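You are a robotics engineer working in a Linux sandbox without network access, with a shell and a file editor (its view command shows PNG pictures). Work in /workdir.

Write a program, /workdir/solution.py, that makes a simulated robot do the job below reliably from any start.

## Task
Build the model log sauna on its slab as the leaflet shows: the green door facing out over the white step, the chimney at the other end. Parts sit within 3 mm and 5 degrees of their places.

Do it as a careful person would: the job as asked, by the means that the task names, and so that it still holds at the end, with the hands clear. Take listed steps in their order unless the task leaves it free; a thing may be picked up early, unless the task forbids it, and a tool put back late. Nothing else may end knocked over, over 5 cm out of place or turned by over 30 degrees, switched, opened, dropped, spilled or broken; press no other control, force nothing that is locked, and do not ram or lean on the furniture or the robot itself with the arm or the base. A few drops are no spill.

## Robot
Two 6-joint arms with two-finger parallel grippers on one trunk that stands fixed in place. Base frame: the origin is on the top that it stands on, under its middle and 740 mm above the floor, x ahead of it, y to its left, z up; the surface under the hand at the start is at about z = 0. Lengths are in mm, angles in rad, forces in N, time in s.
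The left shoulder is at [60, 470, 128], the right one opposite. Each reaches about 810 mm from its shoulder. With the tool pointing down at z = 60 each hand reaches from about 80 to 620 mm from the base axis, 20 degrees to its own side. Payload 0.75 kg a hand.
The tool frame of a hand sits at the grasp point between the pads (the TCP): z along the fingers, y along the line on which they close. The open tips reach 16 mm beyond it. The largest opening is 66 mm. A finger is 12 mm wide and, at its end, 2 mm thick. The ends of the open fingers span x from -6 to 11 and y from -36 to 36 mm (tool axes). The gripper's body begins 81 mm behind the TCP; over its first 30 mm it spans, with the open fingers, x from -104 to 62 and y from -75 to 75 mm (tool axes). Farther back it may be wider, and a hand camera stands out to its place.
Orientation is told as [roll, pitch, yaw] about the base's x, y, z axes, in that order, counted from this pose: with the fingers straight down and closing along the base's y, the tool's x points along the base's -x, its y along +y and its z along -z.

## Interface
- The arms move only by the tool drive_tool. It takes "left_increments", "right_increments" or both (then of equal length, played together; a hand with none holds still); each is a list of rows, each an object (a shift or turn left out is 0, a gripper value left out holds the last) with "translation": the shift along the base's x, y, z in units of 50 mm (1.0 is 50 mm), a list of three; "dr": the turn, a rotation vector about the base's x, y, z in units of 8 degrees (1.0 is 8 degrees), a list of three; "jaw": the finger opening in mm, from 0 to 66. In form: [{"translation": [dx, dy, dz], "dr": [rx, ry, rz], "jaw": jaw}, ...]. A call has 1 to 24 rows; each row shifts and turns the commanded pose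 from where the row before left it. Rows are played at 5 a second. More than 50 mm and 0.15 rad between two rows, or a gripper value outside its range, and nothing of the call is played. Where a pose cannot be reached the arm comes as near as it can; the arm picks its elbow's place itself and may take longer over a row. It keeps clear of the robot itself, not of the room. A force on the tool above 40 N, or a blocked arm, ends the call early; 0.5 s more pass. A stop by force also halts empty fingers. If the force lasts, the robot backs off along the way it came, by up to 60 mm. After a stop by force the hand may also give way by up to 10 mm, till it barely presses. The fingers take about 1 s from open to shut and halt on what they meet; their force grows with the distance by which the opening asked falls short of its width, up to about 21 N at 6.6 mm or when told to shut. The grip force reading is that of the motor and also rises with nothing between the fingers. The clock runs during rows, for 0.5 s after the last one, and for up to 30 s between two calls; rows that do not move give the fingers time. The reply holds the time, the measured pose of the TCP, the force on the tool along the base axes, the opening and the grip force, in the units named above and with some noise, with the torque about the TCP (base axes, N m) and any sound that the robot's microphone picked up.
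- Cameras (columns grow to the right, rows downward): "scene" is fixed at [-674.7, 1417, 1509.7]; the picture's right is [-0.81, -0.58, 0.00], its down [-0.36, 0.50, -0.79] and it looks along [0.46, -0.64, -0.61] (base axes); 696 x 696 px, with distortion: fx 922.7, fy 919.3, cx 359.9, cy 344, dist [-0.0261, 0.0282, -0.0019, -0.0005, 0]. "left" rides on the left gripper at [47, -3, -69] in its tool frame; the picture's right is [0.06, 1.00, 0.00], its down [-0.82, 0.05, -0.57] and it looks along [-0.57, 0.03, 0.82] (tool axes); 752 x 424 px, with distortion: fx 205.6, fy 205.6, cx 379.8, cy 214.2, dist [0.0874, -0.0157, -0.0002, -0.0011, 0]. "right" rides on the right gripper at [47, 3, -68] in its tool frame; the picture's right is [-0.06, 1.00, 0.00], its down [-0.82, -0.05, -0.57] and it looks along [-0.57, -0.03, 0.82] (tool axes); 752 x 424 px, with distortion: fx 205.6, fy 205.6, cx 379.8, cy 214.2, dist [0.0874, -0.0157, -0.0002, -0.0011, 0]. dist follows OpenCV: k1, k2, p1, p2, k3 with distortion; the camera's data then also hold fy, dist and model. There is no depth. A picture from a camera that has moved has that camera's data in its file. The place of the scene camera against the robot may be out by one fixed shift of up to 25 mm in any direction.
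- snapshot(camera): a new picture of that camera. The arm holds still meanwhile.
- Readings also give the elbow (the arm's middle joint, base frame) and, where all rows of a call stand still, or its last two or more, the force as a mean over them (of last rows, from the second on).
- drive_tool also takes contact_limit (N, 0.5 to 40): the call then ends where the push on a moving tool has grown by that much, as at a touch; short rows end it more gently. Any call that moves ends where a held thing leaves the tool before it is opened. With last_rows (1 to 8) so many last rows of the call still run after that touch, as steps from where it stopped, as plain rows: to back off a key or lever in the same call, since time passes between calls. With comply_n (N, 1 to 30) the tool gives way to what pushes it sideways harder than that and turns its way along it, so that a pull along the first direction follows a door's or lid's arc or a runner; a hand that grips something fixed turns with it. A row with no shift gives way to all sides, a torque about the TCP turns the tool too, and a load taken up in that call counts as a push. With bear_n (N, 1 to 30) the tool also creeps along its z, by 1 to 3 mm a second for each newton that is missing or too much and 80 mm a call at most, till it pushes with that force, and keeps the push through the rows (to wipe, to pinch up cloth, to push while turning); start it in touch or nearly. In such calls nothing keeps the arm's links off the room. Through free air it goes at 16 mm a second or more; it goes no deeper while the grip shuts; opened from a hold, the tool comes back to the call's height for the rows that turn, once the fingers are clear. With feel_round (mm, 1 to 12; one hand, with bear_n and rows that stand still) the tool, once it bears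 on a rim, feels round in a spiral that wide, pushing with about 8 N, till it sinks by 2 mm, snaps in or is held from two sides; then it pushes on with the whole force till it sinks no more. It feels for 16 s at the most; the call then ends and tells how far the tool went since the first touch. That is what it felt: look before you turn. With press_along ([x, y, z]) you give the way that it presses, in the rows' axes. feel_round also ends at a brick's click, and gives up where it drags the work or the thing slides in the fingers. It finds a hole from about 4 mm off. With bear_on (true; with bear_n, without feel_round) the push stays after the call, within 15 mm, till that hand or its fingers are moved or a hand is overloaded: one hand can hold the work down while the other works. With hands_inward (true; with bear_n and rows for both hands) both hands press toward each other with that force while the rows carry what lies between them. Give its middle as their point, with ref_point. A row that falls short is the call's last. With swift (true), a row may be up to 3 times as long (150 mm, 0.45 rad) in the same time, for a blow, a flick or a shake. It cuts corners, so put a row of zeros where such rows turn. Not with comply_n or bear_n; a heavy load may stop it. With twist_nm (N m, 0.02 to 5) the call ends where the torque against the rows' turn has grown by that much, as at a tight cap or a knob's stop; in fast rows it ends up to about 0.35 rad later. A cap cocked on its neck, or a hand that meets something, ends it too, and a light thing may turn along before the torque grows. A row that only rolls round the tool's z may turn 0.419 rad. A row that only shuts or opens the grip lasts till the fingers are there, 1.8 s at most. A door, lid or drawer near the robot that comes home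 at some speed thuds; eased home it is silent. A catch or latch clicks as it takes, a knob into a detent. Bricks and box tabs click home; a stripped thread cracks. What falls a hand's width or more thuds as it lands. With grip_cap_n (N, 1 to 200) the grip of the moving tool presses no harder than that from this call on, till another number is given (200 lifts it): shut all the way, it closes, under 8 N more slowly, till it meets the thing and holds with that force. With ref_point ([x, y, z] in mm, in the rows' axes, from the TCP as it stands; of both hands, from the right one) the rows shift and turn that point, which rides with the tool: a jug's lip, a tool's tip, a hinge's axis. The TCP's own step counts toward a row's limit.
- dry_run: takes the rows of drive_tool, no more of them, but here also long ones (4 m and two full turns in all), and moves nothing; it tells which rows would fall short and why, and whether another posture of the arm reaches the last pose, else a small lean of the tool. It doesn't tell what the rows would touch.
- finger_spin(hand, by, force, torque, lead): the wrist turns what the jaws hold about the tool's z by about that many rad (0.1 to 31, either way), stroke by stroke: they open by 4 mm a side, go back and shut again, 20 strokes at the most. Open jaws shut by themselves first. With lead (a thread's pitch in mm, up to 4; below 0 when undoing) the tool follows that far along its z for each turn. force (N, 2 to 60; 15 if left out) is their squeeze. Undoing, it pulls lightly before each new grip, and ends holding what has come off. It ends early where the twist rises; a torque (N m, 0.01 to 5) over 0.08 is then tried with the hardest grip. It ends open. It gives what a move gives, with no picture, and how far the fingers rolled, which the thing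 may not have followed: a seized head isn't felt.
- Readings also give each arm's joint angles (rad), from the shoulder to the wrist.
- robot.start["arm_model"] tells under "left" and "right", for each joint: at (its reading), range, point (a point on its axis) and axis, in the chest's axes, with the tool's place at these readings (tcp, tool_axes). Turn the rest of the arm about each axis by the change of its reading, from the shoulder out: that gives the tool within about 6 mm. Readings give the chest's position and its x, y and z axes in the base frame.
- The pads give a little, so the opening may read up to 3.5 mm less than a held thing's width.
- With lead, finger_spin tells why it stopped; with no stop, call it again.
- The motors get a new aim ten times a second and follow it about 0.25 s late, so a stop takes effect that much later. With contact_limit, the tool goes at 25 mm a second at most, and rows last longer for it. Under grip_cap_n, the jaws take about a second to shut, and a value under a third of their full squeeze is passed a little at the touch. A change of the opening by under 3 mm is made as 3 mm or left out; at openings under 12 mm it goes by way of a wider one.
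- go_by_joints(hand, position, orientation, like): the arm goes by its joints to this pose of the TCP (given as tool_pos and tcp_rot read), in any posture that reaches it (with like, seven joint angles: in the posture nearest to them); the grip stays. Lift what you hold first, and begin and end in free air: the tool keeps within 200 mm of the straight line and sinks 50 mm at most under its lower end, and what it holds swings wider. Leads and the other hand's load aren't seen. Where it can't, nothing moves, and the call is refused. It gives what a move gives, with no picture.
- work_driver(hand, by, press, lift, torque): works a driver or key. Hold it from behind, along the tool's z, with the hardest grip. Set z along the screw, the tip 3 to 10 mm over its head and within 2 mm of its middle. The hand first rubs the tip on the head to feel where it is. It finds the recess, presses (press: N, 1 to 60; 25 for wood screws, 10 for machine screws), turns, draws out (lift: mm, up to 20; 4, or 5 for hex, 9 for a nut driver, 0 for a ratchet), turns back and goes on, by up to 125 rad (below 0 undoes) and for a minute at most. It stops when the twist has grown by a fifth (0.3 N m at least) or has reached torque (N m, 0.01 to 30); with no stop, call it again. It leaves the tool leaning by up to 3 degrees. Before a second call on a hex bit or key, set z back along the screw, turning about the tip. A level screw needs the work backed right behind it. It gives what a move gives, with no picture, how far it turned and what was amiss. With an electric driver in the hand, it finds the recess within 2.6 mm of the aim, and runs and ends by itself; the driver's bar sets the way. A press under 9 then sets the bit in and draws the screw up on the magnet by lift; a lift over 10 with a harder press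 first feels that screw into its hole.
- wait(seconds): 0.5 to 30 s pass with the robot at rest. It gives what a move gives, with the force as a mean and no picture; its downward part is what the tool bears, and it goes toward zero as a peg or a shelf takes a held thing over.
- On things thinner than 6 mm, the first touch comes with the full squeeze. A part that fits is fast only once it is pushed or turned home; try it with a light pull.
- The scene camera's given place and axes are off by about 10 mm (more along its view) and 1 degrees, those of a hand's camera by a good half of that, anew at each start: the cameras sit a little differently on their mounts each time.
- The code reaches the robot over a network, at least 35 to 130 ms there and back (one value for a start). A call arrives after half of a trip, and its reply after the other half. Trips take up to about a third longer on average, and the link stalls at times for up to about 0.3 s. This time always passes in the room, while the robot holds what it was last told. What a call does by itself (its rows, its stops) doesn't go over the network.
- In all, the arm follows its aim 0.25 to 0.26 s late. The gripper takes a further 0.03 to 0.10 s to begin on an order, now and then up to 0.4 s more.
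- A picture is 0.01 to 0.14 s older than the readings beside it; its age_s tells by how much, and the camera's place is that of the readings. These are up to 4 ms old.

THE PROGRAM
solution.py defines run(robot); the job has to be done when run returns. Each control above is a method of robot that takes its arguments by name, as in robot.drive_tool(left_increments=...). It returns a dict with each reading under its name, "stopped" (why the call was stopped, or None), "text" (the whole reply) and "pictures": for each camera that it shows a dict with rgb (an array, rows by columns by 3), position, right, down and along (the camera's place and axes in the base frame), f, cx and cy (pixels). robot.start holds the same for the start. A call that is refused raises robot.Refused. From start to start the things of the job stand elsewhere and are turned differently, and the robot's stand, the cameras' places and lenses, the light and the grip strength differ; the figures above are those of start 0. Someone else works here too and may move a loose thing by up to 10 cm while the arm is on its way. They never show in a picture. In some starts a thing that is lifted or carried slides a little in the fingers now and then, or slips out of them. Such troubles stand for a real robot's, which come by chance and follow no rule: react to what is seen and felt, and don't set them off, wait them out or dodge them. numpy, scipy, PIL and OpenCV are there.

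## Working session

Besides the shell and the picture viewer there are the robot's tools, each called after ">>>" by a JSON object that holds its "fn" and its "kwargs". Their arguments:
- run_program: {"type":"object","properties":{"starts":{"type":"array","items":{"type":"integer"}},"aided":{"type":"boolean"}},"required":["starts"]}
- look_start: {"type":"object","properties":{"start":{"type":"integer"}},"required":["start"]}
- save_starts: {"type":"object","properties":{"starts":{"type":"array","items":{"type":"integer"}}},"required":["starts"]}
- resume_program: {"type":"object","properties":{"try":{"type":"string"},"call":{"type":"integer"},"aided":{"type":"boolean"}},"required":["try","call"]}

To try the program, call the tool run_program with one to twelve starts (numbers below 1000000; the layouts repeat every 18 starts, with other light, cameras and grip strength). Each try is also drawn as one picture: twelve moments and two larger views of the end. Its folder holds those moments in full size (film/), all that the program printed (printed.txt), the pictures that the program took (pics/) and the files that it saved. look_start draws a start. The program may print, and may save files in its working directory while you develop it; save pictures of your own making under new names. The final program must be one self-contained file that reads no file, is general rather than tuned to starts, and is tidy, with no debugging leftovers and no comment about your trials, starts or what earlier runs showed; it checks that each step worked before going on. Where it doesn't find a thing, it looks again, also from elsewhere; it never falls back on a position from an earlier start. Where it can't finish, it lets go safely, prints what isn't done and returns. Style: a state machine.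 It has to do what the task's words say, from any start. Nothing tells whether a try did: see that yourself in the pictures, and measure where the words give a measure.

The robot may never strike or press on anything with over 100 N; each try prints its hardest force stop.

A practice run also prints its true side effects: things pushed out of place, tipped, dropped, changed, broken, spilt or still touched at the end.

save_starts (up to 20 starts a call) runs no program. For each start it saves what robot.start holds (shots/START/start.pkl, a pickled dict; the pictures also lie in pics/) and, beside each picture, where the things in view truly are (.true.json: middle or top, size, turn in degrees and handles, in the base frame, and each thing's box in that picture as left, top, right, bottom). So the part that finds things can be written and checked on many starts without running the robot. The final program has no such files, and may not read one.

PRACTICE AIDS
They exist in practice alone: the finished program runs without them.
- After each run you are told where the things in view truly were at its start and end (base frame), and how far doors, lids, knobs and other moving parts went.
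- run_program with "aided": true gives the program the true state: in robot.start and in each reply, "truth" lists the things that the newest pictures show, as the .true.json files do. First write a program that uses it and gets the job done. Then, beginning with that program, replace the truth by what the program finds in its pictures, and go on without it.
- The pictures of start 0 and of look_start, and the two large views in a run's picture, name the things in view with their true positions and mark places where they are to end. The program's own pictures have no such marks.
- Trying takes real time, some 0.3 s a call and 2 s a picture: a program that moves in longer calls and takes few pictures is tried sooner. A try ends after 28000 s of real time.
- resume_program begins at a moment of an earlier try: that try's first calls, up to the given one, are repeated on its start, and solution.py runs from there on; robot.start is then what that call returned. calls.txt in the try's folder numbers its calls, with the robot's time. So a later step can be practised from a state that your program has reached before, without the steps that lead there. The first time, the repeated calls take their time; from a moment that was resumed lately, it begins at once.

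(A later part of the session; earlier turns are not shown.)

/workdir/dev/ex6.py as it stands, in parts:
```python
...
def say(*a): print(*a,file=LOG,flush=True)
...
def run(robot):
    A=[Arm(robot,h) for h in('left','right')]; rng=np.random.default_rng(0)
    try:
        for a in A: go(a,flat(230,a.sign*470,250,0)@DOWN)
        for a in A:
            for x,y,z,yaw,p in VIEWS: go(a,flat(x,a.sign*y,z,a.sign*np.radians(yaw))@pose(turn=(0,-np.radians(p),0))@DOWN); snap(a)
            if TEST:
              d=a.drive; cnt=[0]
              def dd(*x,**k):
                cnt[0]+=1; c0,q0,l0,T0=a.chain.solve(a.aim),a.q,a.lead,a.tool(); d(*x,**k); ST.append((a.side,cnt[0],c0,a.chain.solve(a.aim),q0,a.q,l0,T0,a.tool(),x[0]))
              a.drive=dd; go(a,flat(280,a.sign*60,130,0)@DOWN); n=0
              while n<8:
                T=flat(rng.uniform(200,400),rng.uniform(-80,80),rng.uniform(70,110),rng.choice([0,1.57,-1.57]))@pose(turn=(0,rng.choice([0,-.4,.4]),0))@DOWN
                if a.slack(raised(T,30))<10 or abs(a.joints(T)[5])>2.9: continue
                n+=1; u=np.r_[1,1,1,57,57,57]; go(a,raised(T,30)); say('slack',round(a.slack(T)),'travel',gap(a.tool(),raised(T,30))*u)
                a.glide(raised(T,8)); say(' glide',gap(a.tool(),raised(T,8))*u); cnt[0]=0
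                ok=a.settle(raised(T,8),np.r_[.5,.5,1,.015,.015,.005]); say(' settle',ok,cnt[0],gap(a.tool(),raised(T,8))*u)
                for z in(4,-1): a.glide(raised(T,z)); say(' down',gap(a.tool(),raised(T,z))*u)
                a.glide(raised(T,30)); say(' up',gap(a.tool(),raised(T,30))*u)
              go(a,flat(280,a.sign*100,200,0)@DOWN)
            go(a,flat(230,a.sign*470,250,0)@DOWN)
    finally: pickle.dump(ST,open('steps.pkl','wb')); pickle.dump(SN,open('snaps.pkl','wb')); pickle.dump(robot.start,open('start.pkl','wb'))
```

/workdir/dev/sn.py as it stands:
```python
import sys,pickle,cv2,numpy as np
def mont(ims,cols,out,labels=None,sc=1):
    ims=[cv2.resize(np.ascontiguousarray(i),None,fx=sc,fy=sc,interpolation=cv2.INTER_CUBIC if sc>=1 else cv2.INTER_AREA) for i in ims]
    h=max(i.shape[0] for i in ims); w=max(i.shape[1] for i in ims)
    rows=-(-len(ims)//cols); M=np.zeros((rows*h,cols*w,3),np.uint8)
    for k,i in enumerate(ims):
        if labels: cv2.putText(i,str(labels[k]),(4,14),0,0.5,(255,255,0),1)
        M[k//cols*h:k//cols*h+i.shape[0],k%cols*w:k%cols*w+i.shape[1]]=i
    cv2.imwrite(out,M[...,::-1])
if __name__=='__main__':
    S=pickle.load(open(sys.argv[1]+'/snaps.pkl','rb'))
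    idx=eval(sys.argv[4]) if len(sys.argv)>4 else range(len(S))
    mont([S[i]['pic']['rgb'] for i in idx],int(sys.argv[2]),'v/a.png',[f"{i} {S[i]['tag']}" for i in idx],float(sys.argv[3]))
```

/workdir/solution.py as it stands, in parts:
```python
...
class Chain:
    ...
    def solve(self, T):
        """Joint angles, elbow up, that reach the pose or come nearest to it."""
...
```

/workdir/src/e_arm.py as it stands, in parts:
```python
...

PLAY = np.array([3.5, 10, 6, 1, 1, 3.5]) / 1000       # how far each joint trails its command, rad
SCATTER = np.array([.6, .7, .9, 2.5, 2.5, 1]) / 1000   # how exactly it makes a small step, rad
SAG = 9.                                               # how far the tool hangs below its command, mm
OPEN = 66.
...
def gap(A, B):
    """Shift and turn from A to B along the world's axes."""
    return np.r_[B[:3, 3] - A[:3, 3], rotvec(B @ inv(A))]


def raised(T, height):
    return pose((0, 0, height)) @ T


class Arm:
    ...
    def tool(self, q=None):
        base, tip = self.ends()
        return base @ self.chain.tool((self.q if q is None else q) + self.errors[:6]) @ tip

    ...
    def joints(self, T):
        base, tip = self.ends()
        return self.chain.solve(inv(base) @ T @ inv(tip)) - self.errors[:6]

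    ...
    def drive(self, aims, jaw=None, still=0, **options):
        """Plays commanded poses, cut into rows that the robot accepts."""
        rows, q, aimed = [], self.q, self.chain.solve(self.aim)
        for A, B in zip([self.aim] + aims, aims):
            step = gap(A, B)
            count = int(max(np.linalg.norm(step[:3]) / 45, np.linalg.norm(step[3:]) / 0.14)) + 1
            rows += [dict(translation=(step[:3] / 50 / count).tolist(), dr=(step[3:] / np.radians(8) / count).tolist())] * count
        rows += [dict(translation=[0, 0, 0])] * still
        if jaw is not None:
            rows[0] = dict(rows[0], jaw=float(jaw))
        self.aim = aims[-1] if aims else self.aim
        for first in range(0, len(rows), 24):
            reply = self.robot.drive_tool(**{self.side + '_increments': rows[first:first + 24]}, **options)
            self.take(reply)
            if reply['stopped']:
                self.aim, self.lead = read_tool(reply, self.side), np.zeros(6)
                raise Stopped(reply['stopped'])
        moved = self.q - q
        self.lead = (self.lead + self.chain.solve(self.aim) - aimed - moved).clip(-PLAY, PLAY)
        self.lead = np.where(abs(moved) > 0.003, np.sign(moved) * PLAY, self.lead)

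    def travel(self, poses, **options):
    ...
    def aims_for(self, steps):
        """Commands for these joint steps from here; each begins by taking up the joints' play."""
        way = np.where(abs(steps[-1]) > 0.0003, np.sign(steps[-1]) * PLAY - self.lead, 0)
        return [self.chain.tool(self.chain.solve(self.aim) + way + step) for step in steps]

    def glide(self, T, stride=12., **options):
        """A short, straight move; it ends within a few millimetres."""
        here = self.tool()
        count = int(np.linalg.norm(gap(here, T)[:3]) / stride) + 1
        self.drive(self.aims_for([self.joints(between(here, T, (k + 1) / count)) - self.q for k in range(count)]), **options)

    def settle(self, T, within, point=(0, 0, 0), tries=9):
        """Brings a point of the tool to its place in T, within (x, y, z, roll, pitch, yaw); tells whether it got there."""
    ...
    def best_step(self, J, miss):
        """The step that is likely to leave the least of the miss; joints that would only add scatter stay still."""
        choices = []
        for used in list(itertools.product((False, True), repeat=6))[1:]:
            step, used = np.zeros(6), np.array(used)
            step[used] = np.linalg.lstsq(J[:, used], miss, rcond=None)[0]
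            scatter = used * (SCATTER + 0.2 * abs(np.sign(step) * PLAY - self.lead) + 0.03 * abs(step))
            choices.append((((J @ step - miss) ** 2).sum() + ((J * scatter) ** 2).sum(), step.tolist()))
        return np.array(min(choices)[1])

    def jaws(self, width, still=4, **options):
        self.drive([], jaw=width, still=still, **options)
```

```bash
cd /workdir && paste - - - - - - < runs/009_start24/log.txt | awk '{print}' | grep -o 'settle [A-Za-z]* [0-9]*' | tr '\n' ' '; python3 - <<'E'
exec(open('dev/lib.py').read())
ST=pickle.load(open('runs/009_start24/steps.pkl','rb'))
np.set_printoptions(linewidth=250,formatter={'float':lambda v:'%5.1f'%v}); print()
for h,n,c0,c1,q0,q1,l0,T0,T1,_ in ST[2:16]+ST[130:160]:
    if abs(c1-c0).max()>.2: print(); continue
    print(n,'dc',(c1-c0)*1000,'dq',(q1-q0)*1000,'e',(c1-q1)*1000,'dp',T1[:3,3]-T0[:3,3])
E
```

```text
settle False 9 settle False 9 settle True 3 settle True 7 settle True 1 settle True 3 settle True 5 settle False 9 settle False 9 settle False 9 settle False 9 settle False 9 settle False 9 settle True 0 settle False 9 settle True 3 
3 dc [  6.2  27.7  71.3 -21.8 -107.1  -3.3] dq [ -0.3  26.3  59.0 -21.4 -104.3  -6.6] e [  7.5   4.7   0.6 -20.7 -15.2   1.7] dp [  6.8  -2.6 -29.9]
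1 dc [  1.7   0.0  -0.0  -0.0   0.0  12.7] dq [  0.3   1.2  -0.6  -1.1   1.1   0.6] e [  8.9   3.5   1.2 -19.6 -16.2  13.9] dp [  0.0   0.1  -0.4]
2 dc [  1.9  -0.0  -0.0   0.0   0.0   5.9] dq [ -0.3  -0.7   1.8   0.6  -2.0   6.5] e [ 11.1   4.2  -0.7 -20.2 -14.3  13.2] dp [  0.0   0.1  -0.2]
3 dc [  2.0  -0.0  -0.0  -0.0   0.0   0.0] dq [ -0.5   0.7  -0.5   1.7   0.8  -0.9] e [ 13.7   3.5  -0.2 -22.0 -15.1  14.1] dp [ -0.1  -0.0  -0.2]
4 dc [  1.8  -0.0   0.0   0.0   0.0  -0.0] dq [  2.1   0.5   0.2   0.0  -0.7   2.1] e [ 13.4   3.0  -0.4 -22.0 -14.4  12.0] dp [ -0.8  -0.6  -0.3]
5 dc [  0.0  -0.0   0.0   0.0   0.0  -7.9] dq [  1.0   1.0  -0.2  -1.1   0.9   1.2] e [ 12.4   2.0  -0.2 -20.9 -15.3   2.9] dp [ -0.3   0.0  -0.4]
6 dc [  0.0 -22.0   0.0   0.0   0.0  -3.0] dq [  1.3  -0.6   0.6  -0.2   2.2  -2.6] e [ 11.1 -19.3  -0.8 -20.7 -17.5   2.5] dp [ -0.8   0.2   0.1]
7 dc [  0.0  -4.7   0.0  -6.0   0.0   0.0] dq [  0.5  -0.2  -0.3  -5.4  -0.4  -0.4] e [ 10.6 -23.8  -0.6 -21.3 -17.1   2.9] dp [  0.8   0.3   0.2]
8 dc [  0.0  -4.2   0.0  -0.0   0.0   9.7] dq [ -0.9  -8.8   0.2   0.7  -3.9  -1.0] e [ 11.5 -19.2  -0.7 -22.0 -13.2  13.6] dp [  0.7  -0.6   4.1]
9 dc [  0.0  -0.0   9.2   0.0  -6.1   3.0] dq [  1.2  -0.5   7.6  -1.8  -2.3   1.6] e [ 10.3 -18.7   0.8 -20.1 -16.9  15.0] dp [ -1.0   1.2  -2.0]
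10 dc [ -7.0  26.6   2.8   7.9  -8.8  -9.1] dq [ -1.0   4.9  -1.4   7.9  -4.6  -2.7] e [  4.2   3.0   5.0 -20.2 -21.1   8.6] dp [ -0.3  -1.6  -1.9]
11 dc [ -2.4   6.4  14.6  -0.2 -18.8   7.0] dq [ -0.4   6.6  15.1   0.0 -21.7  -0.4] e [  2.2   2.8   4.6 -20.4 -18.2  16.0] dp [  0.2   0.0  -7.5]
12 dc [ -2.1 -42.4 -82.3  -0.2  97.0   1.0] dq [ -2.8 -13.8 -73.1  -0.3  95.0   8.3] e [  2.9 -25.8  -4.7 -20.4 -16.2   8.7] dp [  1.3   0.5  28.0]

11 dc [  0.5  12.6  15.4   8.3  -9.7 -20.4] dq [  0.7  12.5  -0.6  15.1  -8.1 -22.2] e [ -5.9  -2.8  16.7  36.1 -23.5 -40.3] dp [ -1.6   2.5  -5.6]
12 dc [ -0.2 -45.7 -71.3 -23.3  89.6  38.7] dq [ -0.8 -18.4 -56.0 -20.9  85.0  26.3] e [ -5.3 -30.1   1.4  33.7 -18.9 -27.9] dp [  0.9  -2.2  24.1]
13 dc [121.2 -78.6  97.7 -80.3  -0.6 163.5] dq [120.0 -77.1  70.8 -74.4  22.4 156.9] e [ -4.1 -31.6  28.3  27.8 -41.9 -21.3] dp [-58.6  -1.9  12.7]
14 dc [ -9.3 -11.6  98.3  40.0 -134.0 -45.4] dq [  0.5 -15.2 104.8  28.0 -141.7 -24.1] e [-13.9 -28.0  21.9  39.8 -34.2 -42.5] dp [ -2.4   0.8 -19.5]
1 dc [  0.0  -0.0   7.1   0.0 -14.8 -11.3] dq [  0.1  -1.4   8.3   0.7 -15.7  -3.9] e [-14.0 -26.6  20.6  39.1 -33.3 -49.9] dp [  0.4   0.6  -1.1]
2 dc [ -0.8   0.0  -0.0  -0.0   0.0  -8.6] dq [ -0.4  -0.9   2.8   1.9  -1.5 -13.8] e [-14.4 -25.7  17.8  37.2 -31.8 -44.8] dp [ -0.2  -0.4  -0.4]
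3 dc [ -1.0  -0.0   0.0   0.0   0.0  10.7] dq [ -1.9  -0.3  -0.4  -4.2   1.3   1.8] e [-13.4 -25.4  18.2  41.4 -33.1 -35.9] dp [  1.5  -0.7   0.1]
4 dc [  0.0  -0.0   0.0  10.0  -3.1   0.0] dq [ -0.3  -0.3  -0.1  13.5  -7.7   0.7] e [-13.1 -25.2  18.3  37.8 -28.5 -36.6] dp [ -1.1   2.1   1.1]
5 dc [ -2.4  -0.0   5.7  -0.0   0.0 -12.1] dq [ -0.5  -0.5   4.4   0.2   3.8  -3.0] e [-15.0 -24.6  19.6  37.6 -32.3 -45.7] dp [ -0.5  -1.8  -1.6]
6 dc [  0.0  -0.0   0.0  -0.0  -7.3  -2.4] dq [ -0.9   0.5   0.1   1.6  -9.0  -6.4] e [-14.1 -25.2  19.5  36.0 -30.6 -41.7] dp [  1.0   1.4   0.4]
7 dc [  0.0   0.0   1.8   0.0   0.0   0.0] dq [  0.9  -0.1   1.9  -2.1  -1.6   0.0] e [-14.9 -25.1  19.5  38.1 -29.0 -41.8] dp [ -0.2  -0.2  -0.6]
8 dc [  0.0   0.0  -0.0  -0.0   0.0  10.2] dq [ -0.8  -0.6  -0.0  -2.6   0.8   1.0] e [-14.2 -24.5  19.5  40.7 -29.7 -32.5] dp [  0.7  -0.4   0.2]
9 dc [  0.0   0.0  -0.0   4.6   0.0   0.0] dq [ -0.3  -0.8   2.1   0.8  -3.2   9.2] e [-13.9 -23.7  17.4  44.6 -26.6 -41.7] dp [  0.1  -0.0  -0.1]
10 dc [ -1.5  32.4 -30.6   2.2  32.5 -11.1] dq [ -3.1  15.1 -20.9   9.6  37.3  -9.9] e [-12.3  -6.4   7.7  37.2 -31.3 -42.9] dp [ -1.1  -1.0  -2.9]
11 dc [  9.6   6.6  21.5  -7.3 -23.0   9.5] dq [  0.7   4.5   9.5  -8.5 -27.8   2.1] e [ -3.4  -4.4  19.7  38.4 -26.5 -35.5] dp [  2.3   1.7  -4.1]
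12 dc [  1.9 -45.5 -75.4  -8.2  98.4  19.7] dq [  1.2 -19.5 -55.8  -4.9  90.4  12.5] e [ -2.7 -30.3   0.1  35.0 -18.5 -28.4] dp [ -2.3  -1.3  24.1]
13 dc [ 59.3  65.2 -110.1 -67.9  77.0 110.6] dq [ 61.1  49.1 -125.4 -58.7  93.1 101.9] e [ -4.5 -14.2  15.4  25.8 -34.6 -19.7] dp [-19.1  19.0  11.5]
14 dc [ -9.7  12.9  94.4  35.8 -127.2 -40.5] dq [ -4.1   9.2  80.8  29.8 -121.7 -30.0] e [-10.1 -10.5  29.0  31.9 -40.1 -30.2] dp [ -0.1   3.4 -25.4]
1 dc [  0.0  -0.0   1.6   2.9   0.0  -3.8] dq [ -0.8  -0.7   3.8   2.5  -3.4  -0.7] e [ -9.3  -9.8  26.8  32.3 -36.7 -33.2] dp [  0.0  -0.3  -0.7]
2 dc [ -0.0  -0.0   0.0   3.4   0.0  -5.3] dq [ -0.3   0.0   1.0   0.2  -1.0  -0.5] e [ -9.0  -9.9  25.8  35.5 -35.7 -38.0] dp [  0.1  -0.1  -0.3]
3 dc [  0.0  -0.0   0.0   4.3   0.0  -5.6] dq [  1.0   0.3   1.6   0.1  -0.9  -5.9] e [-10.0 -10.2  24.2  39.6 -34.9 -37.7] dp [ -0.6  -0.1  -0.7]
4 dc [  0.0  -0.0  -0.0  -0.0   0.0   9.5] dq [ -1.2   0.6   1.2   8.1  -2.5  -4.2] e [ -8.8 -10.8  23.0  31.6 -32.4 -24.0] dp [ -0.5   0.4  -0.4]
5 dc [ -2.2  -0.0  -0.0  -0.0   0.0   0.0] dq [  0.2  -0.3   1.2  -0.9  -1.2   2.5] e [-11.2 -10.5  21.8  32.5 -31.2 -26.5] dp [  0.0  -0.1  -0.2]
6 dc [ -0.8  -0.0   0.0  -0.0   0.0   0.0] dq [ -0.8   0.2   0.4   0.7  -0.4   0.7] e [-11.3 -10.7  21.5  31.8 -30.8 -27.2] dp [  0.3  -0.1  -0.2]
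7 dc [  0.0  -0.0 -13.4  -0.0   8.4   0.0] dq [ -0.1   0.5  -1.1   0.1  11.3  -0.0] e [-11.2 -11.2   9.1  31.7 -33.8 -27.2] dp [ -0.7  -1.7  -0.7]
8 dc [  0.0   0.0  -7.5   0.0   0.0   0.0] dq [  0.2  -0.4  -3.6  -6.1   1.1   2.3] e [-11.4 -10.8   5.2  37.8 -34.8 -29.6] dp [  1.0   0.4   1.3]
9 dc [  0.0  -0.0  -4.4   5.3   0.0   0.0] dq [ -0.5  -0.1 -10.9   1.5   1.0   1.8] e [-10.9 -10.7  11.7  41.6 -35.8 -31.4] dp [  0.8   2.5   4.0]
10 dc [  8.3   2.9  31.1  -2.4 -19.5  -3.4] dq [  0.6  -0.1  23.0   4.3 -25.3   0.7] e [ -3.2  -7.7  19.7  34.9 -30.1 -35.5] dp [ -0.9  -1.0  -6.4]
11 dc [  1.2   6.7   5.8  -5.1  -8.4  -6.8] dq [  1.6   7.6   2.4  -8.2  -3.1  -2.2] e [ -3.5  -8.6  23.2  37.9 -35.4 -40.1] dp [  0.4  -0.4  -5.0]
12 dc [ -7.0 -45.6 -74.6  -4.0  86.6  18.3] dq [  0.7 -13.8 -69.3  -5.1  88.5  11.3] e [-11.2 -40.5  17.8  39.0 -37.3 -33.1] dp [ -0.6   1.3  26.4]
```

```bash
cd /workdir && python3 - <<'E'
s=open('src/e_arm.py').read()
s=s.replace("PLAY = np.array([3.5, 10, 6, 1, 1, 3.5]) / 1000 ","PLAY = np.array([4.5, 12, 6, 1.5, 1.5, 4]) / 1000").replace("SCATTER = np.array([.6, .7, .9, 2.5, 2.5, 1]) / 1000 ","SCATTER = np.array([.7, 2, 3, 2.5, 2.5, 3]) / 1000   ")
s=s.replace("""        self.lead = (self.lead + self.chain.solve(self.aim) - aimed - moved).clip(-PLAY, PLAY)
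        self.lead = np.where(abs(moved) > 0.003, np.sign(moved) * PLAY, self.lead)
""","""        self.lead = self.lead + self.chain.solve(self.aim) - aimed - moved
        sliding = np.where(abs(moved) > 0.02, 1, np.sign(moved) == np.sign(self.lead)) * abs(moved) > SLIP
        self.lead = np.where(sliding, np.sign(moved) * PLAY, self.lead)
""").replace("SAG = 9. ","SLIP = np.array([1.4, 2.5, 3.5, 4, 4, 4]) / 1000     # a joint that has moved this far is sliding, rad\nSAG = 9. ")
s=s.replace("""        way = np.where(abs(steps[-1]) > 0.0003, np.sign(steps[-1]) * PLAY - self.lead, 0)
""","""        heading = np.sign(steps[-1])
        onward = heading * np.maximum(PLAY - heading * self.lead, np.where(abs(steps[-1]) < SLIP, SLIP / 2, 0))
        way = np.where(heading != 0, onward, self.lead.clip(-0.6 * PLAY, 0.6 * PLAY) - self.lead)
""").replace("0.2 * abs(np.sign(step) * PLAY - self.lead)","0.1 * (PLAY - np.sign(step) * self.lead).clip(0)").replace("tries=9","tries=12")
s=s.replace("""    def jaws(""","""    def above(self, T, height):
        \"\"\"The pose from which the shoulder alone lowers the tool by this height into T.\"\"\"
        return self.tool(self.joints(T) - self.dip(T, height))

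    def dip(self, T, height):
        return np.eye(6)[1] * height / np.hypot(*(T[:2, 3] - self.chain.shoulder[:2]))

    def lower(self, height):
        \"\"\"Lowers the tool by the shoulder alone, so that the other joints stay where friction holds them.\"\"\"
        count = int(abs(height) / 4) + 1
        self.drive(self.aims_for([self.dip(self.tool(), height * (k + 1) / count) for k in range(count)]))

    def jaws(""")
open('src/e_arm.py','w').write(s)
s=open('dev/ex6.py').read()
a=s.index("                a.glide(raised(T,8))"); b=s.index("                a.glide(raised(T,30))")
s=s[:a]+"""                P=a.above(T,6); a.glide(P); say(' glide',gap(a.tool(),P)*u); cnt[0]=0
                ok=a.settle(P,np.r_[.7,.7,2,.02,.02,.008]); say(' settle',ok,cnt[0],gap(a.tool(),P)*u)
                for z in(0,-4): X=a.above(T,z); a.lower(a.tool()[2,3]-X[2,3]); say(' down',gap(a.tool(),X)*u)
"""+s[b:]
open('dev/ex6.py','w').write(s)
E
(cat src/[a-e]_*.py dev/ex6.py; echo "TEST=True") > solution.py
```

```text
(no output)
```

>>> {"fn": "run_program", "kwargs": {"starts": [28,20]}}

```text
start 28: the program ran to its end; ended at 283 s after 197 calls; force stops 0; side effects: none; picture: runs/010_start28/film.png
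truly, at the start (base frame, mm): slate slab middle [304.0, 25.0, 15.0], turned 88.0 degrees; long log middle [335.0, 152.0, 12.0], turned -3.0 degrees; long log middle [241.0, -124.0, 12.0], turned -17.0 degrees; door log middle [257.0, 389.0, 12.0], turned -100.0 degrees; short log middle [213.0, -362.0, 12.0], turned 120.0 degrees; long log middle [338.0, 207.0, 12.0], turned -3.0 degrees; long log middle [264.0, -215.0, 12.0], turned -2.0 degrees; door log middle [333.0, 413.0, 12.0], turned -87.0 degrees; short log middle [319.0, -382.0, 12.0], turned -106.0 degrees; long log middle [256.0, 255.0, 12.0], turned 4.0 degrees; long log middle [348.0, -258.0, 12.0], turned -2.0 degrees; gable middle [400.0, 410.0, 28.0], turned -93.0 degrees; gable middle [416.0, -367.0, 28.0], turned -99.0 degrees; ridge beam middle [502.0, 340.0, 9.0], turned 92.0 degrees; model roof middle [596.0, -281.0, 34.0], turned -176.0 degrees; model chimney middle [489.0, 27.0, 23.0], turned 27.0 degrees
truly, at the end (base frame, mm): slate slab middle [304.0, 25.0, 15.0], turned 88.0 degrees; long log middle [335.0, 152.0, 12.0], turned -3.0 degrees; long log middle [241.0, -124.0, 12.0], turned -17.0 degrees; door log middle [257.0, 389.0, 12.0], turned -100.0 degrees; short log middle [213.0, -362.0, 12.0], turned 120.0 degrees; long log middle [338.0, 207.0, 12.0], turned -3.0 degrees; long log middle [264.0, -215.0, 12.0], turned -2.0 degrees; door log middle [333.0, 413.0, 12.0], turned -87.0 degrees; short log middle [319.0, -382.0, 12.0], turned -106.0 degrees; long log middle [256.0, 255.0, 12.0], turned 4.0 degrees; long log middle [348.0, -258.0, 12.0], turned -2.0 degrees; gable middle [400.0, 410.0, 28.0], turned -93.0 degrees; gable middle [416.0, -367.0, 28.0], turned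 -99.0 degrees; ridge beam middle [502.0, 340.0, 9.0], turned 92.0 degrees; model roof middle [596.0, -281.0, 34.0], turned -176.0 degrees

start 20: the program ran to its end; ended at 282 s after 202 calls; force stops 0; side effects: none; picture: runs/010_start20/film.png
truly, at the start (base frame, mm): slate slab middle [315.0, -8.0, 15.0], turned -81.0 degrees; long log middle [298.0, 158.0, 12.0], turned 1.0 degrees; long log middle [261.0, -154.0, 12.0], turned -5.0 degrees; door log middle [220.0, 402.0, 12.0], turned 62.0 degrees; short log middle [221.0, -421.0, 12.0], turned 99.0 degrees; long log middle [335.0, 202.0, 12.0], turned 0.0 degrees; long log middle [322.0, -211.0, 12.0], turned 4.0 degrees; door log middle [321.0, 362.0, 12.0], turned -99.0 degrees; short log middle [367.0, -447.0, 12.0], turned -91.0 degrees; long log middle [317.0, 251.0, 12.0], turned -3.0 degrees; long log middle [319.0, -276.0, 12.0], turned -4.0 degrees; gable middle [410.0, 375.0, 28.0], turned -85.0 degrees; gable middle [415.0, -402.0, 28.0], turned -84.0 degrees; ridge beam middle [621.0, 318.0, 9.0], turned 150.0 degrees; model roof middle [593.0, -360.0, 34.0], turned 35.0 degrees; model chimney middle [495.0, 62.0, 23.0], turned -178.0 degrees
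truly, at the end (base frame, mm): slate slab middle [315.0, -8.0, 15.0], turned -81.0 degrees; long log middle [298.0, 158.0, 12.0], turned 1.0 degrees; long log middle [261.0, -154.0, 12.0], turned -5.0 degrees; door log middle [220.0, 402.0, 12.0], turned 62.0 degrees; short log middle [221.0, -421.0, 12.0], turned 99.0 degrees; long log middle [335.0, 202.0, 12.0], turned 0.0 degrees; long log middle [322.0, -211.0, 12.0], turned 4.0 degrees; door log middle [321.0, 362.0, 12.0], turned -99.0 degrees; short log middle [367.0, -447.0, 12.0], turned -91.0 degrees; long log middle [317.0, 251.0, 12.0], turned -3.0 degrees; long log middle [319.0, -276.0, 12.0], turned -4.0 degrees; gable middle [410.0, 375.0, 28.0], turned -85.0 degrees; gable middle [415.0, -402.0, 28.0], turned -84.0 degrees; ridge beam middle [621.0, 318.0, 9.0], turned 150.0 degrees; model roof middle [593.0, -360.0, 34.0], turned 35.0 degrees; model chimney middle [495.0, 62.0, 23.0], turned -178.0 degrees
```

```bash
cd /workdir && for s in 28 20; do paste - - - - - - < runs/010_start$s/log.txt | sed 's/  */ /g; s/\t/ /g; s/travel.*settle/settle/; s/ up .*//' | cut -c1-260; done
```

```text
slack 103 settle True 1 [-0.4 -0.2 0.4 0.1 0. 0.2]  down [-0.4 -0.6 -0.3 0.2 -0. 0.2]  down [-0.4 -0.1 -0.8 0.4 0.1 0.2] 
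slack 120 settle True 6 [-0.6 0. 0. 0.4 0.7 -0.4]  down [-0.6 0.7 -1. 0.7 0.7 -0.5]  down [-0.8 0.8 0.5 0.7 0.8 -0.5] 
slack 113 settle True 3 [ 0.1 0.6 0.9 -0.2 -0.2 -0.2]  down [-0.5 1.2 -1.4 0.4 0.2 -0.1]  down [-0.9 2.5 0.2 0.9 0.3 -0.1] 
slack 41 settle True 1 [ 0.4 -0.5 0.7 -0.3 -0.2 -0. ]  down [-0.2 0.3 -1.3 0.1 -0. 0.1]  down [-0.5 1. -1.8 0.5 0.2 0.2] 
slack 188 settle True 2 [-0.1 -0.2 1.9 0.5 0.6 0.1]  down [-1.4 0.5 -1.5 0.9 1. 0.2]  down [-1. -0.1 0.6 0.5 0.9 0.2] 
slack 128 settle True 1 [ 0.3 0. 0.2 -0.1 0.5 -0.2]  down [-0.5 0.9 -0.7 0.3 0.9 -0.2]  down [-1.2 2. 0.7 0.5 1.1 -0.1] 
slack 102 settle True 3 [-0.6 -0.2 -0.2 0.1 -0.2 0.1]  down [-0.6 -0.2 0.3 0.2 -0. 0.3]  down [-1. 0.8 -0.9 0.7 0.2 0.3] 
slack 33 settle True 2 [-0.5 0.6 -0.4 0.4 0.6 0.1]  down [-0.9 1.4 0.6 0.7 0.8 0.3]  down [-0.4 0.1 5.3 0.3 0.6 0.4] 
slack 186 settle True 3 [-0.7 -0.6 0.9 -0.7 0.1 -0.2]  down [-0.6 -1.4 -1.5 -1.3 0.4 -0.3]  down [-0.6 -1.8 2.1 -1.1 0.1 -0.3] 
slack 24 settle True 6 [-0.3 -0.3 1.2 0. -1.1 0.1]  down [ 0.4 -0.4 1.4 -0.1 -1.3 0.1]  down [ 0.2 -1.5 -2.2 -0.6 -1.2 0. ] 
slack 98 settle True 1 [-0.2 -0.2 -1.3 -1.1 0.4 -0. ]  down [ 0.1 0.9 1.3 -0.8 0.4 0.1]  down [ 0.4 0.2 0.1 -1. 0.3 -0. ] 
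slack 119 settle True 9 [ 0.4 -0.3 1.9 -1.1 0.1 -0. ]  down [ 0.7 -0.4 -3.8 -1.8 0.2 -0.1]  down [ 1.5 -0.3 -2.8 -1.7 -0.1 -0.1] 
slack 105 settle True 2 [-0.6 -0.3 -1. -0.4 -0.3 0.1]  down [-0.2 -0.7 -1.9 -0.6 -0.3 0.1]  down [-0. -1.3 -1.6 -0.7 -0.3 0.1] 
slack 53 settle True 2 [-0.4 -0.6 1.4 -0.3 0.3 -0. ]  down [-0.8 -1.4 -2.8 -0.8 0.7 0.1]  down [-0.3 -0.1 1.5 -0.2 0.3 -0.1] 
slack 39 settle True 4 [-0.4 0.6 -1.9 0.2 -0.6 -0.1]  down [ 0. 0.4 -2.8 0.1 -0.7 -0.2]  down [ 0.6 2. 1.9 0.9 -1.2 -0.5] 
slack 52 settle True 3 [ 0.1 0.1 0.8 -0.6 0. -0.1]  down [-0.5 0.9 3.7 -0.1 0.1 -0.1]  down [-0.7 -0.3 0.1 -0.8 0.3 -0.1] 
slack 103 settle True 6 [-0.4 0.5 -0.4 0. 0.3 0.2]  down [-0.5 1. -0.1 0.1 0.4 0.2]  down [-0.7 1.8 -0.5 0.2 0.4 0.2] 
slack 120 settle True 10 [ 0.5 -0.1 0.1 0.1 0.8 0.1]  down [ 0.7 -0.4 -0.2 0.1 0.9 0.1]  down [ 1.1 -1.1 0.8 0. 1. 0. ] 
slack 113 settle True 1 [ 0.1 -0.7 1.9 -0.3 -0.1 -0.1]  down [-0.4 0.6 -0.9 0.4 0.2 -0.1]  down [-0.8 1.1 -0.2 0.6 0.3 -0.2] 
slack 41 settle True 5 [ 0.2 0. 0.4 0. -0.5 -0.1]  down [ 0.1 0.1 -2.8 0.6 -0.3 -0.2]  down [ 0.2 -0.3 2.2 0.4 -0.3 0.1] 
slack 188 settle True 4 [ 0.5 0.4 0.6 0.4 0.4 -0.2]  down [ 0.3 0. 1. 0.3 0.5 -0.3]  down [ 0.1 0.3 -0.9 0.5 0.6 -0.3] 
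slack 128 settle True 3 [ 0. 0.3 -1.1 -0.3 0.6 -0. ]  down [-0.1 0.1 1.6 -0.8 0.6 -0.1]  down [ 0.1 0.3 0.3 -0.6 0.7 -0.1] 
slack 101 settle True 3 [-0.7 0.5 -0.9 0.1 0.7 0. ]  down [-1.2 0.8 -1.6 0.3 1. 0.1]  down [-1.3 1.7 0.2 0.4 1. 0.2] 
slack 33 settle True 6 [-0.6 -0.1 -1.5 0.5 0.7 -0.1]  down [-0.5 0.1 -1.5 0.4 0.7 -0. ]  down [-0.2 -0.1 -1.1 0.4 0.7 0. ] 
slack 186 settle True 2 [ 0.2 0. 0.3 -0.9 0.3 0.1]  down [ 1.1 -0. 0.7 -1. 0.1 -0. ]  down [ 1.5 -1.1 -1. -1.4 0.2 -0.2] 
slack 24 settle True 0 [ 0.2 -0.6 1.2 0.3 0.1 -0.3]  down [ 1. 1.4 7.9 1.1 0. -0.1]  down [-0.3 0.5 3.4 0.5 0.4 -0.2] 
slack 98 settle True 2 [ 0.1 -0.1 -0.3 -0.7 0.1 -0.1]  down [-0.1 -1.4 -0.3 -0.9 0.2 -0.2]  down [ 0.4 0.1 3.1 -0.3 -0.1 -0.2] 
slack 119 settle True 1 [-0.4 0.2 -1.1 -0.4 0.8 0.4]  down [-1.1 -1.6 -1.4 -1. 1. 0.3]  down [-1.9 -2.9 -0.1 -1.4 1.1 0.3] 
slack 105 settle True 1 [-0.6 0. 1.1 0.2 0. 0.4]  down [-1. -1.5 -0.9 -0.4 0.1 0.4]  down [-1.2 -2.7 -1.6 -0.8 0.3 0.5] 
slack 53 settle True 0 [-0.1 -0.4 1.7 -0. 0.1 0.1]  down [-1.2 -0.9 -0.9 -0.6 0.6 0.1]  down [-1.1 -1.9 1.3 -0.6 0.4 0.2] 
slack 39 settle True 3 [-0.3 0. 1.1 0.1 -0.6 0.1]  down [-1.1 -0.2 -0.1 -0.2 -0.2 0.2]  down [-2. -0.9 -0.3 -0.4 -0.1 0.3] 
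slack 52 settle True 7 [-0.2 0.2 -1.6 -0.7 0.6 0.1]  down [-0.6 0.6 -1.4 -0.6 0.7 0.2]  down [-0.2 1.6 1.4 -0.2 0.6 0.2] 
```

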